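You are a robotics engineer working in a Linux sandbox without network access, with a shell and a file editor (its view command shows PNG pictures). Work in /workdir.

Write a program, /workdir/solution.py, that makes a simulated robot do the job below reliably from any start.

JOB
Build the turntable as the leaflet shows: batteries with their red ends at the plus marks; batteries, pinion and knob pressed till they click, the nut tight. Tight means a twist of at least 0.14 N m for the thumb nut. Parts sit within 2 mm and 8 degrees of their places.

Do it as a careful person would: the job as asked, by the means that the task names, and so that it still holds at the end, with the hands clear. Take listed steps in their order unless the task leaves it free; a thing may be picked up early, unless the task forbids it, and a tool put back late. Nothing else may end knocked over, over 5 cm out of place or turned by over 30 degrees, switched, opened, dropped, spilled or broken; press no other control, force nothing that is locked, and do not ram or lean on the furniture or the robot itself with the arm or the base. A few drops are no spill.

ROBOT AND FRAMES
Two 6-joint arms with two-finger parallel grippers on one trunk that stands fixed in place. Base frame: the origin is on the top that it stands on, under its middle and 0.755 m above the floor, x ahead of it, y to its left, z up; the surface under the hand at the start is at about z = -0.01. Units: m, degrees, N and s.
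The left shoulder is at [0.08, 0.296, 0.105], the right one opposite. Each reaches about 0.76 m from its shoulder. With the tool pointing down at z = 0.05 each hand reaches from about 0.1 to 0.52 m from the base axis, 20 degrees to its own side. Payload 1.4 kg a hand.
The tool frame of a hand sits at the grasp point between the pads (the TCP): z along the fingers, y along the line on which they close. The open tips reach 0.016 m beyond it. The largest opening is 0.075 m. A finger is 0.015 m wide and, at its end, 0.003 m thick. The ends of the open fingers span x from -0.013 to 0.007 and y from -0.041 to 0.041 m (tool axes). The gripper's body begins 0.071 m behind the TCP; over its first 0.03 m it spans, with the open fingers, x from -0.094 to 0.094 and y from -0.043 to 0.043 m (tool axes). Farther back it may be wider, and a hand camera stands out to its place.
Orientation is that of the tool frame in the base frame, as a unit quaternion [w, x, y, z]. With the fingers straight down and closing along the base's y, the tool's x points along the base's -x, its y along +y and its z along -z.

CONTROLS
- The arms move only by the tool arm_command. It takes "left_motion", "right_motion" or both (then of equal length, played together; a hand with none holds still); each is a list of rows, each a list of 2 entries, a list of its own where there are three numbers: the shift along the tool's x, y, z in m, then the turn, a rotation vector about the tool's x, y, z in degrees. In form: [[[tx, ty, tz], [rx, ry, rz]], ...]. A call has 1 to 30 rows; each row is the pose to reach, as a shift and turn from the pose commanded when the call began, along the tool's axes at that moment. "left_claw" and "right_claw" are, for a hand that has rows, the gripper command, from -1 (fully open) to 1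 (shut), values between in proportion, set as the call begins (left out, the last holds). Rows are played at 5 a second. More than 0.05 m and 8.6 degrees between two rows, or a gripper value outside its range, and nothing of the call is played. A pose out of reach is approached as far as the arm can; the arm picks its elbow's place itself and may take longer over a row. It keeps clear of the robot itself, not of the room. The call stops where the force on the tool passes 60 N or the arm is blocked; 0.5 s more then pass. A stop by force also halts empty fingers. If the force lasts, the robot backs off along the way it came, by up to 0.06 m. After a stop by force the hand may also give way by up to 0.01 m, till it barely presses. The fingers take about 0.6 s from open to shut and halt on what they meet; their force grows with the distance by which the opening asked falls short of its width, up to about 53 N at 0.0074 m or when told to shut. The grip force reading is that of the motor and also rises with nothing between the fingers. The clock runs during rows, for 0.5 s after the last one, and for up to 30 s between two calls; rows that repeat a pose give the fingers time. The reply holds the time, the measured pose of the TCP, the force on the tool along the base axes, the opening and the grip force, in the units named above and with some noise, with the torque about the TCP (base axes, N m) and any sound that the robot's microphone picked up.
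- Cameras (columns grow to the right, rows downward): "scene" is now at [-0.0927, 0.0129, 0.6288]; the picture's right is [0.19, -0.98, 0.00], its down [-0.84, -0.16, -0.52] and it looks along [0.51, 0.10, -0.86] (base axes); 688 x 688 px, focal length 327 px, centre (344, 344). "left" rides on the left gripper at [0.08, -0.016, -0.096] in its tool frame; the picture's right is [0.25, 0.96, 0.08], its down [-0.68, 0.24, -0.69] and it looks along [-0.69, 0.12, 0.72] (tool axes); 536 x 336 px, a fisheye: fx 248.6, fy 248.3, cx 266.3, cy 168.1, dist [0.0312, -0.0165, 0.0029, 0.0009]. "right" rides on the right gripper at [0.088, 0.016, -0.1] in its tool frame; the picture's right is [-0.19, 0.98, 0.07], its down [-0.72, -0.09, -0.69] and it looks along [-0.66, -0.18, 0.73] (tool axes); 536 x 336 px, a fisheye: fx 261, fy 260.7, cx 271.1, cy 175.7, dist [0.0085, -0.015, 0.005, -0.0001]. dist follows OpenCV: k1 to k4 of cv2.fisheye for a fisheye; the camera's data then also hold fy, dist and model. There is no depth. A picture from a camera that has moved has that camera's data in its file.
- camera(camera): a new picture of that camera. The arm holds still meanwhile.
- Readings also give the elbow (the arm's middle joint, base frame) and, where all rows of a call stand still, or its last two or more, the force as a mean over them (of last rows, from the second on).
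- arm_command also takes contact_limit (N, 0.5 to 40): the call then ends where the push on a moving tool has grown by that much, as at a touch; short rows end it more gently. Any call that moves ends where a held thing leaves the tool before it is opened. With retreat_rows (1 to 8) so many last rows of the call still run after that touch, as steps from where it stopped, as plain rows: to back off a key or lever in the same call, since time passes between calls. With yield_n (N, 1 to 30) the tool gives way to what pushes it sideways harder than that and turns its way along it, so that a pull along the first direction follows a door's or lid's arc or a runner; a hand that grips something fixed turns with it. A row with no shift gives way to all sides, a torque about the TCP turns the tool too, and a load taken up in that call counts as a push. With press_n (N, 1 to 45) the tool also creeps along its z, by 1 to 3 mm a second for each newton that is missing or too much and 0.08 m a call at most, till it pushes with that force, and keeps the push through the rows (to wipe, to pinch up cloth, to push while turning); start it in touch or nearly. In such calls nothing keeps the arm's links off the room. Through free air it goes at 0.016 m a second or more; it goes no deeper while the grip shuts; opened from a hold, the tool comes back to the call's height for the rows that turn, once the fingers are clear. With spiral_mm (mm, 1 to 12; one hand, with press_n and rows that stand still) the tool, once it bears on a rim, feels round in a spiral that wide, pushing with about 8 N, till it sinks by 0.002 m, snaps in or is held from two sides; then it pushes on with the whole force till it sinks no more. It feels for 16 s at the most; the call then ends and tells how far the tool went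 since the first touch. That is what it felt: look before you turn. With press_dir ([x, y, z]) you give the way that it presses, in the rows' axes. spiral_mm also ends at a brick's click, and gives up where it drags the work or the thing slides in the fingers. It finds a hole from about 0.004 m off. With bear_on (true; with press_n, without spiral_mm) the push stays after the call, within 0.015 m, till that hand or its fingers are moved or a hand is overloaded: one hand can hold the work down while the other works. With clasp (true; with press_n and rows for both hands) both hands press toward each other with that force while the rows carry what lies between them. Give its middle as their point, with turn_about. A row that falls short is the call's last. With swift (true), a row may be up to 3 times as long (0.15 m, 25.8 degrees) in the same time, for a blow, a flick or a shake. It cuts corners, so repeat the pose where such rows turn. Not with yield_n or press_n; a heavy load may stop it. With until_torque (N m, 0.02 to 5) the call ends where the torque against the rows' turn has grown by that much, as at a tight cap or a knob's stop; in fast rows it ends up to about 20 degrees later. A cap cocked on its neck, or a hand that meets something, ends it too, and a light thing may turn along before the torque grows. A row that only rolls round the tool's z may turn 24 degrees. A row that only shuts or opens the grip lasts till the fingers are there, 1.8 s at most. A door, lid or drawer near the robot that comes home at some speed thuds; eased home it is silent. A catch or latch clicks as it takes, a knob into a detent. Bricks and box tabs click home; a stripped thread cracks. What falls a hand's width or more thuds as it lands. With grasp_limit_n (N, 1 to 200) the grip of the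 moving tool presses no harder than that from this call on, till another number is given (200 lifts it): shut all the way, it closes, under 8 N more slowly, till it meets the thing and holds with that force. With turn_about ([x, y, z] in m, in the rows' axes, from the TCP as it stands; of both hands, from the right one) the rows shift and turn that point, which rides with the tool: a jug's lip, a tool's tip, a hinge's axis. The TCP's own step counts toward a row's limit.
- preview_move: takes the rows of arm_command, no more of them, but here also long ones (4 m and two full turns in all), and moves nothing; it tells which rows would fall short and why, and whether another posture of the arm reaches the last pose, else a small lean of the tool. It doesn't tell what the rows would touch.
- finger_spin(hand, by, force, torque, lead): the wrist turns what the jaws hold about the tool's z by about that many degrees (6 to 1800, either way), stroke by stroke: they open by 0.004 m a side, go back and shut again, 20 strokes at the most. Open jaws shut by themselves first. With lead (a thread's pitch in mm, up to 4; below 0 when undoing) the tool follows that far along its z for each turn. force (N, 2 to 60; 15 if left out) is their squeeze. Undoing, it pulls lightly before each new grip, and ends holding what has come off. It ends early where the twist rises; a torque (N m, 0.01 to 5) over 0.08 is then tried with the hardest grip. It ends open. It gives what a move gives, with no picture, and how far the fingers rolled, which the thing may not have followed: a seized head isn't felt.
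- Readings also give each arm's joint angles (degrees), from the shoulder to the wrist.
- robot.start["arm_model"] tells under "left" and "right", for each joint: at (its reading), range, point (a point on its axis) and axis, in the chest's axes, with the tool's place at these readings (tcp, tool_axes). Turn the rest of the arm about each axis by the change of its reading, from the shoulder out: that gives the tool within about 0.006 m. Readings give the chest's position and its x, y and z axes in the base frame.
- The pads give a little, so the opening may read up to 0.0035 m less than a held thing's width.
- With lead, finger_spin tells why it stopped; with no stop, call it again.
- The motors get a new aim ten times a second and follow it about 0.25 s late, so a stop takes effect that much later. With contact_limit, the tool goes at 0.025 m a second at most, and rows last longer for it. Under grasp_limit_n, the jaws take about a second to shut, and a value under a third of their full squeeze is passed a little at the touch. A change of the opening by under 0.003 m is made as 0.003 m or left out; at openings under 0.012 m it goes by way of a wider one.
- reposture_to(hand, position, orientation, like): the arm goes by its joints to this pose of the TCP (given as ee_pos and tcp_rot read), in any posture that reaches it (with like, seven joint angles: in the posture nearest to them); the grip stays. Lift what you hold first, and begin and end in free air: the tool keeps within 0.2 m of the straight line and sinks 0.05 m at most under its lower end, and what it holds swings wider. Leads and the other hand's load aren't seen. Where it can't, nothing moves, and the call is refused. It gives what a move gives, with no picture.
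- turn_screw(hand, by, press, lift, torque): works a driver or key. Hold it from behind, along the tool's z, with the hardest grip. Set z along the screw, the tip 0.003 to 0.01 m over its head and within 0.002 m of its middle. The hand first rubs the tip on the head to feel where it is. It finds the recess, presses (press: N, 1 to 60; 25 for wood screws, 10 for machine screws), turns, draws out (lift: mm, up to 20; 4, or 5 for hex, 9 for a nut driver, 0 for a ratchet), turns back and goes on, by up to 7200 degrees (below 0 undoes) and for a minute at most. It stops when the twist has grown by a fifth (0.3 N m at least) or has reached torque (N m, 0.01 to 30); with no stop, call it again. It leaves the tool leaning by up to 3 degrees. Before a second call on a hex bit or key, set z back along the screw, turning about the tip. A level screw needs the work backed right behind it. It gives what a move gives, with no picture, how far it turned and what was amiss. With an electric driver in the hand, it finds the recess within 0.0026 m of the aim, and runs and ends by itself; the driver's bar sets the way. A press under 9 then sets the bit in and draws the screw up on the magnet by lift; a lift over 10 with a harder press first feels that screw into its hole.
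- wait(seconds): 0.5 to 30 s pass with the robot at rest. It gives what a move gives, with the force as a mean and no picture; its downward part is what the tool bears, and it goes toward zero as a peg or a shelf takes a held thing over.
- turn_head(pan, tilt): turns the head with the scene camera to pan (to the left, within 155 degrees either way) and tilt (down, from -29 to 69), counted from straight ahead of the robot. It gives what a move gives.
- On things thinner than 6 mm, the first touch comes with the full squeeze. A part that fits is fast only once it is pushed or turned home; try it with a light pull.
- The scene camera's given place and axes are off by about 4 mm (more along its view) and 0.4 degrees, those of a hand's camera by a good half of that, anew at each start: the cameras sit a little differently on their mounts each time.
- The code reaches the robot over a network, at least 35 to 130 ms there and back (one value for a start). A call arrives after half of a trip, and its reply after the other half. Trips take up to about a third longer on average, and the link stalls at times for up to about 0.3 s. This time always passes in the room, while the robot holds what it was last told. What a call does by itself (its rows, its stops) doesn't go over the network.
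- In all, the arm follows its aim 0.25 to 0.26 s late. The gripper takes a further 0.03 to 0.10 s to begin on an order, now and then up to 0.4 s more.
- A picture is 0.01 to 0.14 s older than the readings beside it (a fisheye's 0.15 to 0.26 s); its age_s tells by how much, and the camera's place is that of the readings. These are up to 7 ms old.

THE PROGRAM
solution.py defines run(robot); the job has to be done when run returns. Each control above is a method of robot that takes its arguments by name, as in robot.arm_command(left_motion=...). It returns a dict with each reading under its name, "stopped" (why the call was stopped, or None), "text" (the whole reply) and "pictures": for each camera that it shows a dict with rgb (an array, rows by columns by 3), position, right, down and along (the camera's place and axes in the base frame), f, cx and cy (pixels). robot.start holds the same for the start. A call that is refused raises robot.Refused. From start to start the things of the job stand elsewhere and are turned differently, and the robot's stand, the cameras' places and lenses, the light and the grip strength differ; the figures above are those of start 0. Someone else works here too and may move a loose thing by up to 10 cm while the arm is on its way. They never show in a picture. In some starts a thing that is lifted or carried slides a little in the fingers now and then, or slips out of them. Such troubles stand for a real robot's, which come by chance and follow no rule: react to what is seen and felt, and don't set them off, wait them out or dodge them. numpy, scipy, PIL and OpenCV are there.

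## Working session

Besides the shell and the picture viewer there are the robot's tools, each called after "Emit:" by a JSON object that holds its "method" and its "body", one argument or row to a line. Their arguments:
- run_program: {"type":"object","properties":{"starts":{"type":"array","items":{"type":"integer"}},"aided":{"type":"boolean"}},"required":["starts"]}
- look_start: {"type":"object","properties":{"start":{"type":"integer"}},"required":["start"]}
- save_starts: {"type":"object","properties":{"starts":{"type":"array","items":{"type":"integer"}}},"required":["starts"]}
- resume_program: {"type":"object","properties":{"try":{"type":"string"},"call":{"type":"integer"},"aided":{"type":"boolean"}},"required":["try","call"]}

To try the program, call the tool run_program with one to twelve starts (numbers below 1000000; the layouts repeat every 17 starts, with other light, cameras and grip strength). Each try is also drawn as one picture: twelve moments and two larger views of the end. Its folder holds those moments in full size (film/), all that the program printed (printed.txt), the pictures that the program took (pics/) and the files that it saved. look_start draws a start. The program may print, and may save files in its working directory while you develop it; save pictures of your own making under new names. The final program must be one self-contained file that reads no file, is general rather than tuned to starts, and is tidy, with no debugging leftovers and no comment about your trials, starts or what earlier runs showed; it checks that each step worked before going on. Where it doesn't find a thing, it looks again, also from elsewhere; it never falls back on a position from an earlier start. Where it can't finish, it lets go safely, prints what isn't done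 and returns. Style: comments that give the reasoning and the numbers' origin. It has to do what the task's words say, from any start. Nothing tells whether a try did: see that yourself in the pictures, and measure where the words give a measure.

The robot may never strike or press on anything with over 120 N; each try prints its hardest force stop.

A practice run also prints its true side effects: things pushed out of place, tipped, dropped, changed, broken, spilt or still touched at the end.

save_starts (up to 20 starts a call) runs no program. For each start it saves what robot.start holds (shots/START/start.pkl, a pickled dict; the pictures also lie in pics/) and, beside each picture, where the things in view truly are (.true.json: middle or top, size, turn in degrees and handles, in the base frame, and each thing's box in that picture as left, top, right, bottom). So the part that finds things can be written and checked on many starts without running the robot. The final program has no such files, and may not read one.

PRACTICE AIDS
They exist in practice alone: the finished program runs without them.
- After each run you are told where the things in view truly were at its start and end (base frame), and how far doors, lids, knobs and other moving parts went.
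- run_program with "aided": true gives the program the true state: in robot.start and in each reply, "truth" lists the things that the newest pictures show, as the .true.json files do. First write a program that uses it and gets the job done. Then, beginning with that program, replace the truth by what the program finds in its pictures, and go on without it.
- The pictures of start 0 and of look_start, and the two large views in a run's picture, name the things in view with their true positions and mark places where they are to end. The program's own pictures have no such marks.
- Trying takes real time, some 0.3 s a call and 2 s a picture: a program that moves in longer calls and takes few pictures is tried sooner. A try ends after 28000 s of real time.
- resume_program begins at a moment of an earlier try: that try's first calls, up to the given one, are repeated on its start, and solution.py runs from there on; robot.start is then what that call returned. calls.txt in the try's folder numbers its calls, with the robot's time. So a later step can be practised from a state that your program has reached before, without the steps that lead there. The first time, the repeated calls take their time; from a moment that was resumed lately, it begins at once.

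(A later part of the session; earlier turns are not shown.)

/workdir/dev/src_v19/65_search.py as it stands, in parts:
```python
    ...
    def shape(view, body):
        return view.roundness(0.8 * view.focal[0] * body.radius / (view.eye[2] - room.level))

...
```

```bash
cd /workdir; cat > dev/inside.py <<'EOF'
"""For each try, the last hand picture that looks at the open housing with all its gears."""
import glob, json, sys, os
import cv2, numpy as np
def counts(bgr):
    h, s, v = cv2.split(cv2.cvtColor(bgr, cv2.COLOR_BGR2HSV))
    on = (s > 120) & (v > 50)
    return dict(red=on & ((h < 6) | (h > 172)) & (s > 170), green=on & (h > 50) & (h < 90),
                blue=on & (h > 102) & (h < 130), yellow=on & (h > 19) & (h < 34) & (s > 150))
tiles = []
for run in sys.argv[2:]:
    best = []
    for p in sorted(glob.glob(run + '/pics/*.png'), key=lambda p: int(os.path.basename(p).split('_')[0])):
        if 'scene' in p: continue
        im = cv2.imread(p); c = counts(im)
        best.append((int(os.path.basename(p).split('_')[0]), p, {k: int(m.sum()) for k, m in c.items()}))
    top = sorted(best, key=lambda b: -b[2]['green'])[:4]
    print(run, [(os.path.basename(b[1]), b[2]['green']) for b in top])
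EOF
python dev/inside.py x runs/076_* runs/077_*; grep -n "PLUS\|plus" solution.py | head -20
```

```text
runs/076_start341 [('595_left.png', 3641), ('356_left.png', 2945), ('451_left.png', 2910), ('360_left.png', 2898)]
runs/076_start345 [('304_left.png', 4114), ('308_left.png', 3950), ('298_left.png', 3880), ('378_left.png', 3749)]
runs/076_start350 [('320_left.png', 2791), ('323_left.png', 2781), ('326_left.png', 2711), ('315_left.png', 2089)]
runs/076_start351 [('290_left.png', 3856), ('298_left.png', 3545), ('294_left.png', 3502), ('636_left.png', 3334)]
runs/076_start353 [('353_left.png', 3251), ('350_left.png', 3218), ('347_left.png', 3091), ('402_left.png', 3032)]
runs/076_start354 [('348_left.png', 2976), ('355_left.png', 2936), ('352_left.png', 2854), ('399_left.png', 2836)]
runs/076_start355 [('226_left.png', 1328), ('292_left.png', 1322), ('295_left.png', 1258), ('288_left.png', 1230)]
runs/077_start356 [('371_left.png', 2745), ('368_left.png', 2580), ('365_left.png', 2479), ('362_left.png', 2425)]
runs/077_start360 [('322_left.png', 3188), ('329_left.png', 2880), ('370_left.png', 2846), ('326_left.png', 2839)]
runs/077_start361 [('395_left.png', 3459), ('391_left.png', 3412), ('351_left.png', 3284), ('354_left.png', 3207)]
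runs/077_start363 [('359_left.png', 3117), ('363_left.png', 3102), ('355_left.png', 2797), ('714_left.png', 2765)]
runs/077_start366 [('292_left.png', 2083), ('297_left.png', 2036), ('288_left.png', 1834), ('234_left.png', 1551)]
runs/077_start374 [('376_left.png', 3230), ('379_left.png', 3092), ('463_left.png', 2916), ('459_left.png', 2864)]
277:def housing_solids(plus_sides=()):
278:    """The empty housing. plus_sides tells for each bay on which side in y its plus mark is."""
291:    for x, plus in itertools.zip_longest(BAYS, plus_sides):
295:                              RED if side == plus else BLACK))
366:def leaflet_steps(plus_sides):
368:    return [*(Seat(BATTERY, (x, 0), 16.9, 29, clicks=True, posture=turn(x=-90 * plus), foot=(0, 0, 25))
369:              for x, plus in zip(BAYS, plus_sides)),
1723:def find_plus_sides(room, pictures):
1724:    """For each bay, the side in y that is redder: there are the plus mark and a red end plate."""
2418:        plus_sides = find_plus_sides(room, pictures)
2419:        room.housing.kind = Kind("housing", housing_solids(plus_sides))
2420:        self.seats = leaflet_steps(plus_sides)
```

```bash
cd /workdir; cat > dev/inside.py <<'EOF'
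"""For each try, the hand picture that shows the most of the seated batteries."""
import glob, sys, os
import cv2, numpy as np
def green(bgr):
    h, s, v = cv2.split(cv2.cvtColor(bgr, cv2.COLOR_BGR2HSV))
    return (s > 120) & (v > 40) & (h > 50) & (h < 90)
tiles = []
for run in sys.argv[2:]:
    ps = [p for p in glob.glob(run + '/pics/*.png') if 'scene' not in p]
    p = max(ps, key=lambda p: green(cv2.imread(p)).sum())
    im = cv2.imread(p); ys, xs = np.nonzero(green(im))
    x = int(np.clip(np.median(xs) - 110, 0, im.shape[1] - 220)); y = int(np.clip(np.median(ys) - 85, 0, im.shape[0] - 170))
    t = cv2.resize(im[y:y + 170, x:x + 220], None, fx=2, fy=2, interpolation=cv2.INTER_CUBIC)
    cv2.putText(t, run[-3:] + ' ' + os.path.basename(p), (4, 18), 0, 0.6, (0, 255, 255), 2)
    tiles.append(t)
while len(tiles) % 4: tiles.append(0 * tiles[0])
cv2.imwrite(sys.argv[1], np.vstack([np.hstack(tiles[i:i + 4]) for i in range(0, len(tiles), 4)]))
EOF
python dev/inside.py /tmp/batt.png runs/076_* runs/077_*
```

```text
(no output)
```

View /tmp/batt.png

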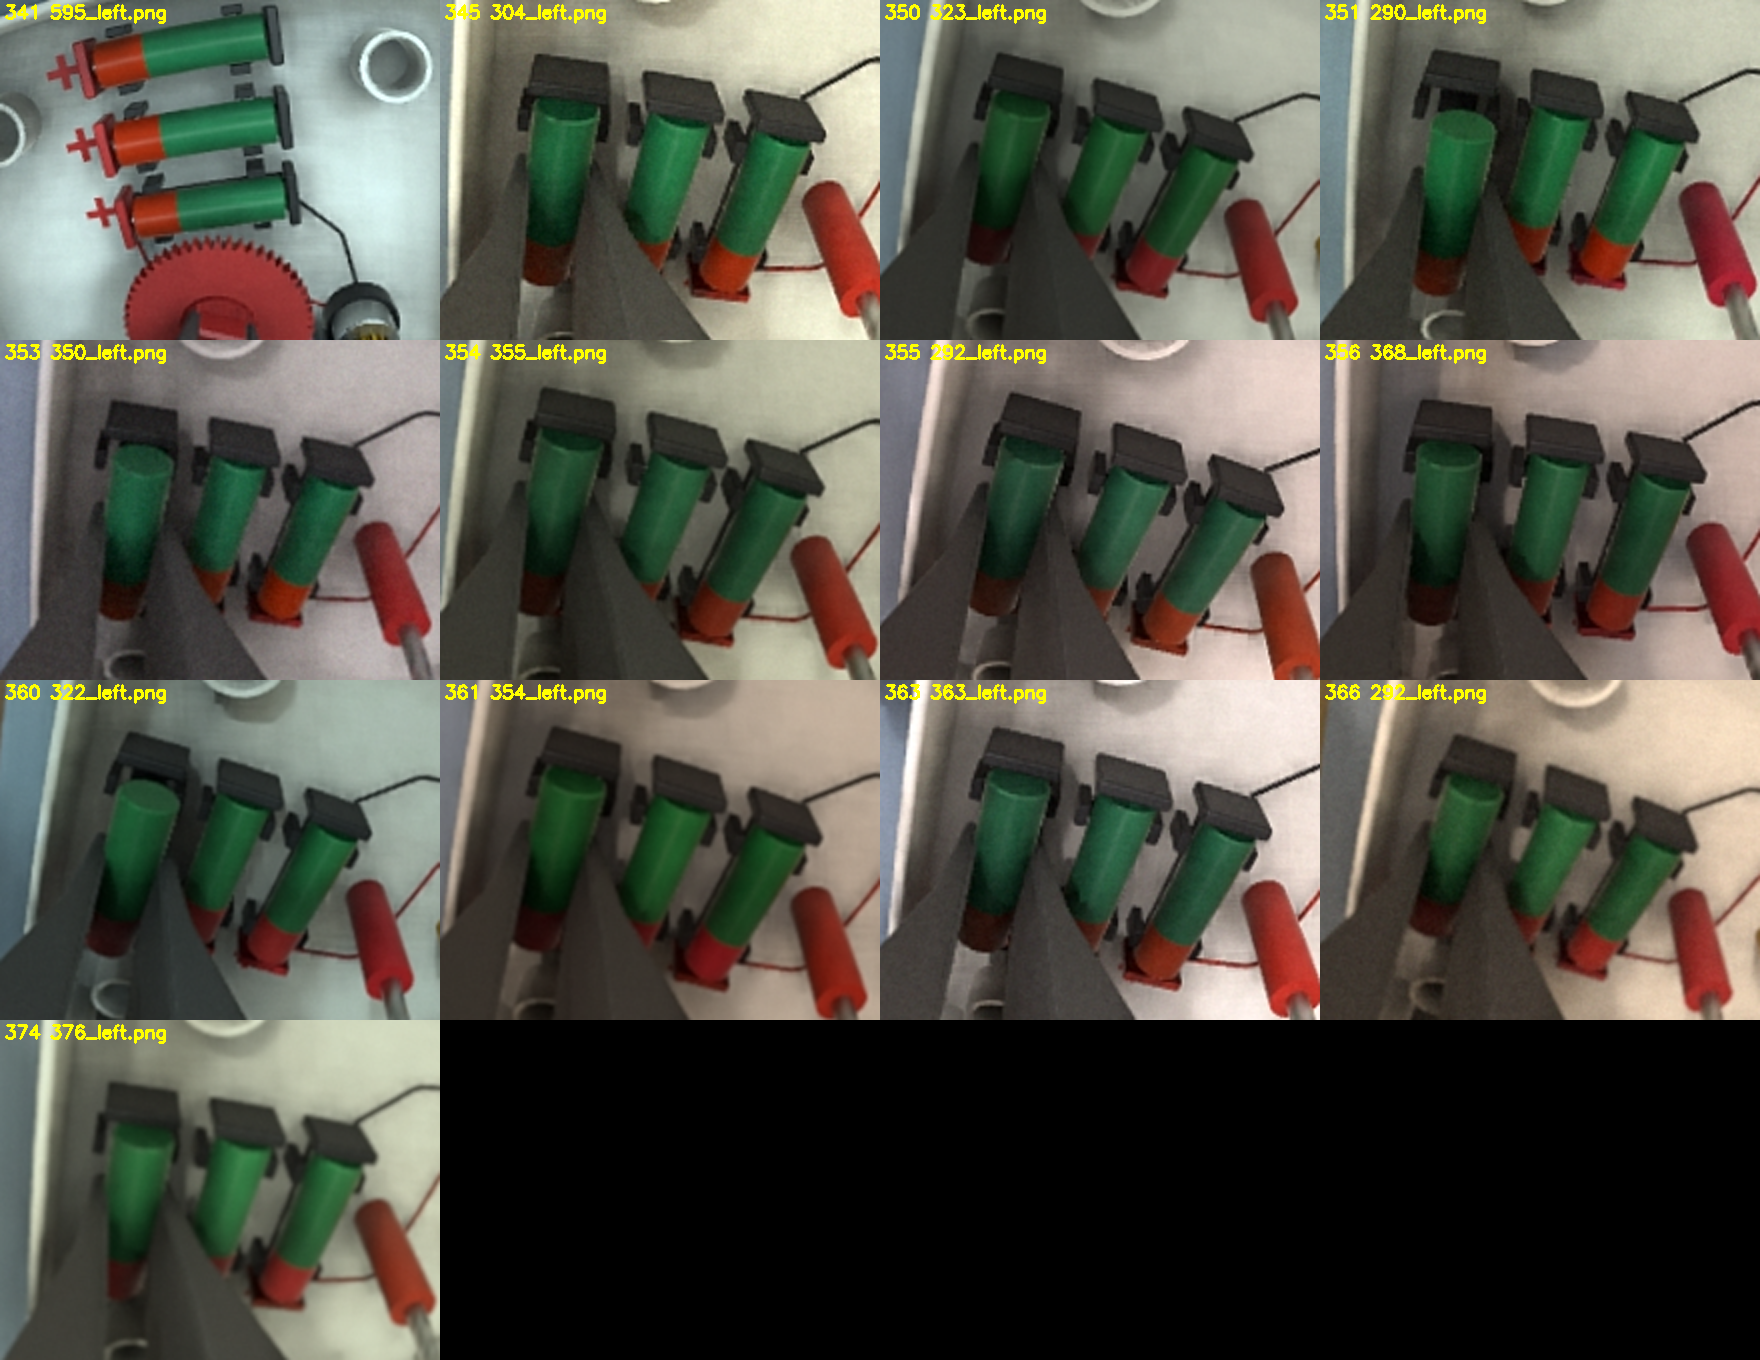

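```bash
cd /workdir; cat > dev/inside2.py <<'EOF'
"""For each try, a late hand picture that shows the open housing with all its gears."""
import glob, sys, os
import cv2, numpy as np
def masks(bgr):
    h, s, v = cv2.split(cv2.cvtColor(bgr, cv2.COLOR_BGR2HSV))
    on = (s > 110) & (v > 40)
    return [on & ((h < 7) | (h > 168)) & (s > 150), on & (h > 50) & (h < 90), on & (h > 102) & (h < 130), on & (h > 17) & (h < 36) & (s > 150)]
tiles = []
for run in sys.argv[2:]:
    ps = sorted((p for p in glob.glob(run + '/pics/*_left.png')), key=lambda p: int(os.path.basename(p).split('_')[0]))
    good = []
    for p in ps:
        m = [int(x.sum()) for x in masks(cv2.imread(p))]
        if m[0] > 1200 and m[1] > 500 and m[3] > 150: good.append((p, m))
    p = max(good[-3:], key=lambda g: min(g[1][2], g[1][3]))[0]
    t = cv2.imread(p)
    cv2.putText(t, run[-3:] + ' ' + os.path.basename(p), (4, 18), 0, 0.6, (0, 255, 255), 2)
    tiles.append(t)
while len(tiles) % 3: tiles.append(0 * tiles[0])
cv2.imwrite(sys.argv[1], np.vstack([np.hstack(tiles[i:i + 3]) for i in range(0, len(tiles), 3)]))
EOF
python dev/inside2.py /tmp/gears.png runs/076_* runs/077_*; grep -H "Trying\|twist\|built\|not \|n't" runs/076_*/printed.txt runs/077_*/printed.txt | sed 's/printed.txt//'; grep -nE "open\(|pickle|np\.load|imwrite|truth|\.json" solution.py | head
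```

```text
runs/076_start341/:Trying again, as the red gear isn't between the fingers.
runs/076_start341/:Trying again, as stopped in row 5 (left hand): the held thing left the tool; the commanded pose is now the measured one.
runs/076_start341/:Trying again, as the platter has slipped out of the fingers.
runs/076_start341/:The nut holds a twist that reads 0.52 N m.
runs/076_start341/:The turntable is built.
runs/076_start345/:The nut holds a twist that reads 0.43 N m.
runs/076_start345/:The turntable is built.
runs/076_start350/:Trying again, as the hand doesn't get down to the motor.
runs/076_start350/:Trying again, as the ball post isn't where it was.
runs/076_start350/:The nut holds a twist that reads 0.38 N m.
runs/076_start350/:The turntable is built.
runs/076_start351/:The nut holds a twist that reads 0.43 N m.
runs/076_start351/:The turntable is built.
runs/076_start353/:Trying again, as the battery leaves the hand less room than it seemed.
runs/076_start353/:Trying again, as the pinion doesn't find its seat.
runs/076_start353/:Trying again, as the pinion may be the wrong way up.
runs/076_start353/:Trying again, as the ball post isn't between the fingers.
runs/076_start353/:Trying again, as the hand doesn't get down to the ball post.
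runs/076_start353/:Trying again, as stopped in row 6 (left hand): the held thing left the tool; the commanded pose is now the measured one.
runs/076_start353/:Trying again, as the ball post has slipped out of the fingers.
runs/076_start353/:The nut holds a twist that reads 0.41 N m.
runs/076_start353/:The turntable is built.
runs/076_start354/:The nut holds a twist that reads 0.41 N m.
runs/076_start354/:The turntable is built.
runs/076_start355/:The nut holds a twist that reads 0.40 N m.
runs/076_start355/:The turntable is built.
runs/077_start356/:Trying again, as the battery leaves the hand less room than it seemed.
runs/077_start356/:The nut holds a twist that reads 0.38 N m.
runs/077_start356/:The turntable is built.
runs/077_start360/:The nut holds a twist that reads 0.43 N m.
runs/077_start360/:The turntable is built.
runs/077_start361/:Trying again, as the battery isn't where it was.
runs/077_start361/:The nut holds a twist that reads 0.43 N m.
runs/077_start361/:The turntable is built.
runs/077_start363/:The nut holds a twist that reads 0.36 N m.
runs/077_start363/:The turntable is built.
runs/077_start366/:Trying again, as the speed knob isn't where it was.
runs/077_start366/:The nut holds a twist that reads 0.40 N m.
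runs/077_start366/:The turntable is built.
runs/077_start374/:Trying again, as the red gear isn't where it was.
runs/077_start374/:The nut holds a twist that reads 0.44 N m.
runs/077_start374/:The turntable is built.
804:    def is_open(self, points):
1278:    points = TABLE[board_covers(*room.on_board(TABLE)) & room.is_open(TABLE)][::7] + room.level * UP
1288:    score = cv2.filter2D(seen * room.is_open(TABLE), -1, inside / inside.sum() - outside / outside.sum())
1622:             if room.is_open(spot) and all(length((spot - arm.links.base)[:2]) > 0.09 for arm in arms)]
1833:    spots = spots[(spots[:, 0] > 0.13) & room.is_open(spots) & (room.wall_gaps(spots) > 0.13)]
```

View /tmp/gears.png

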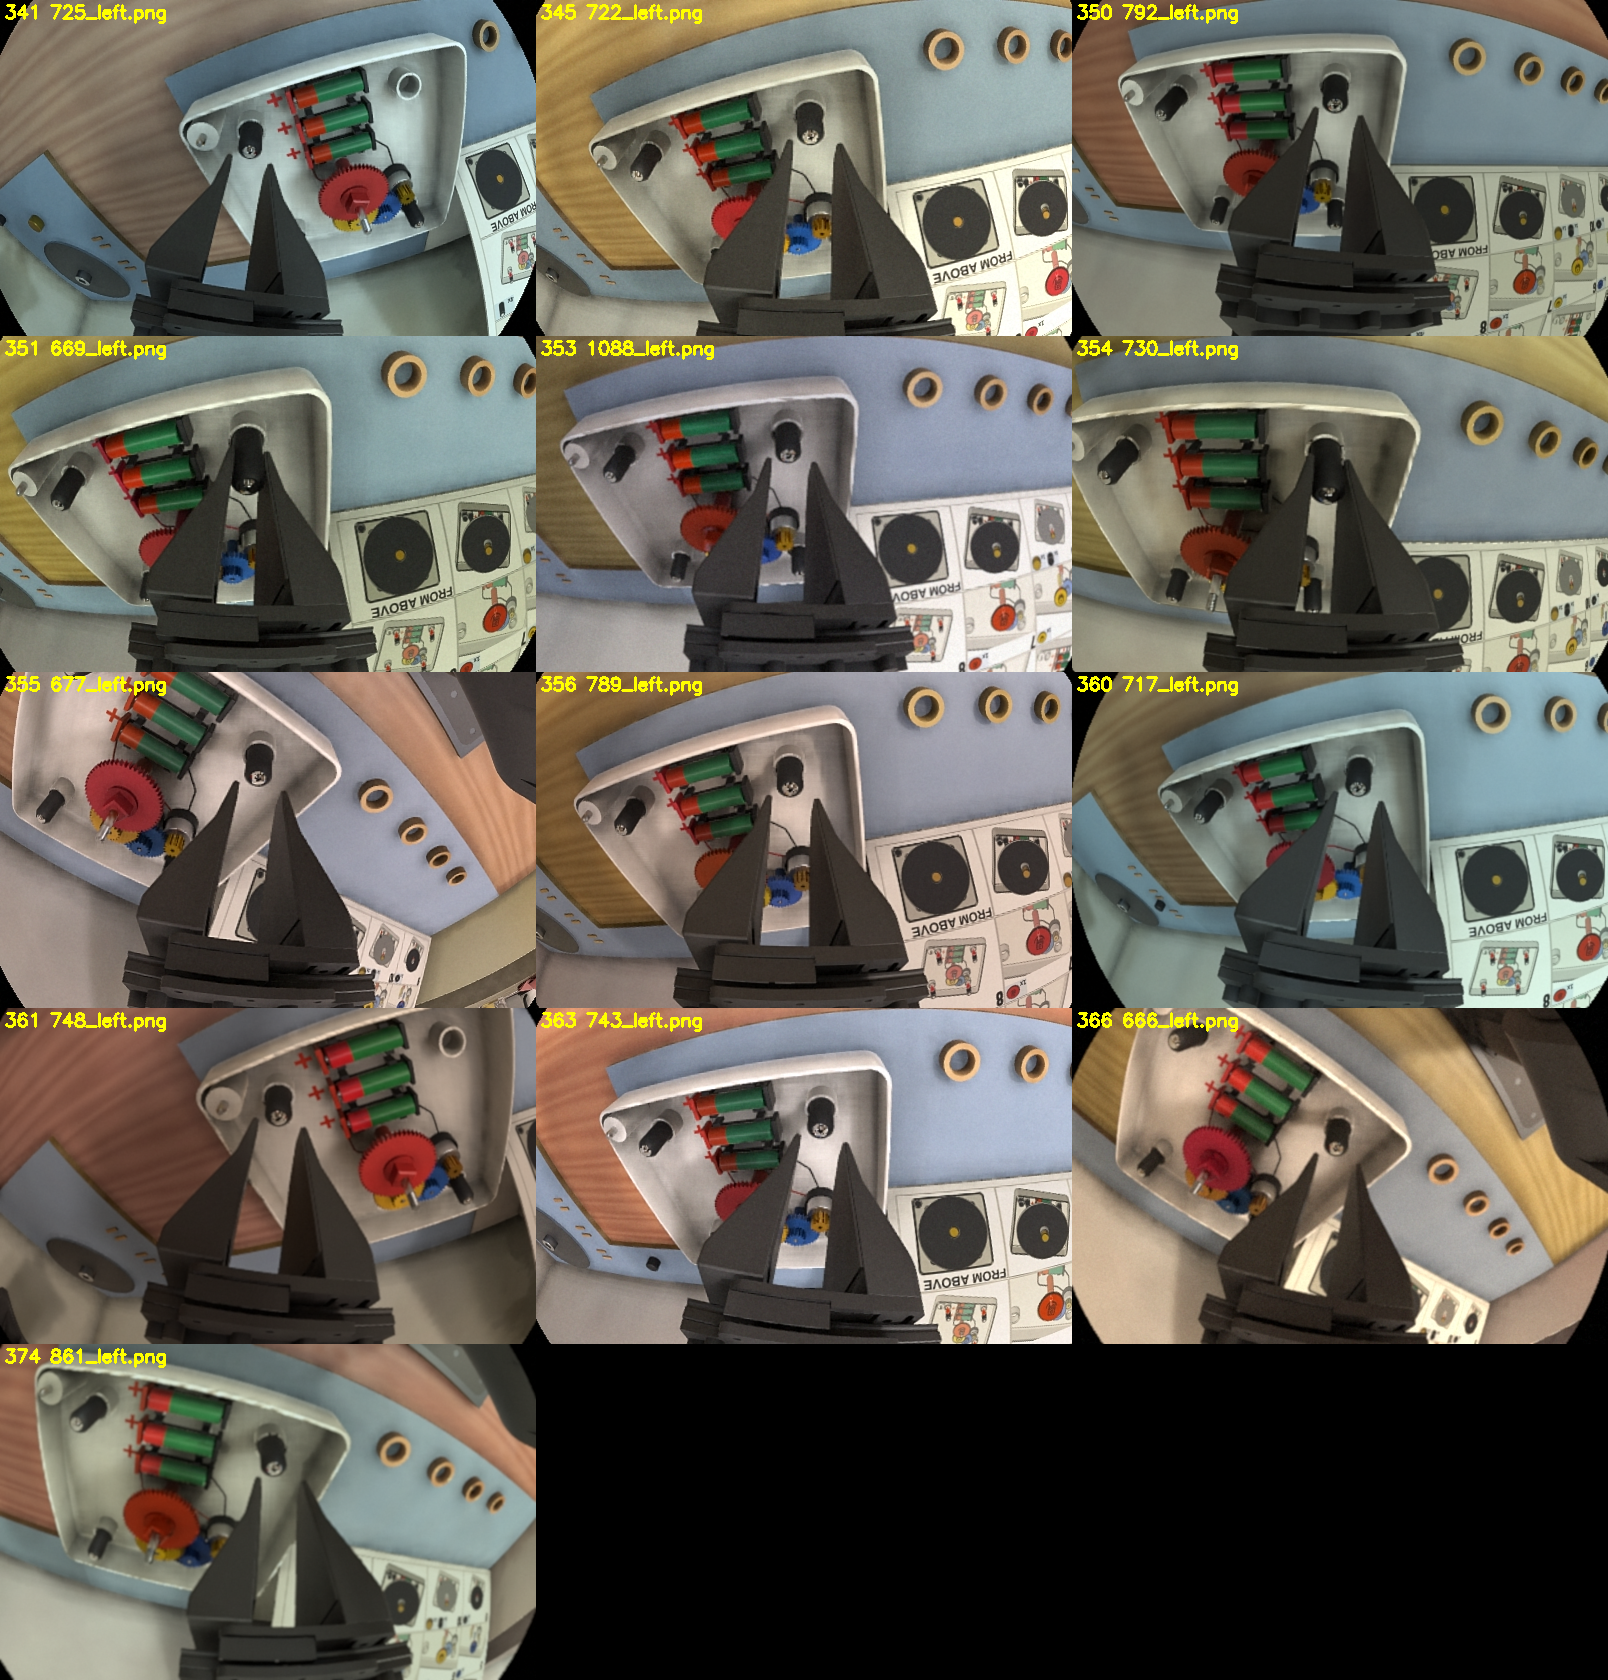

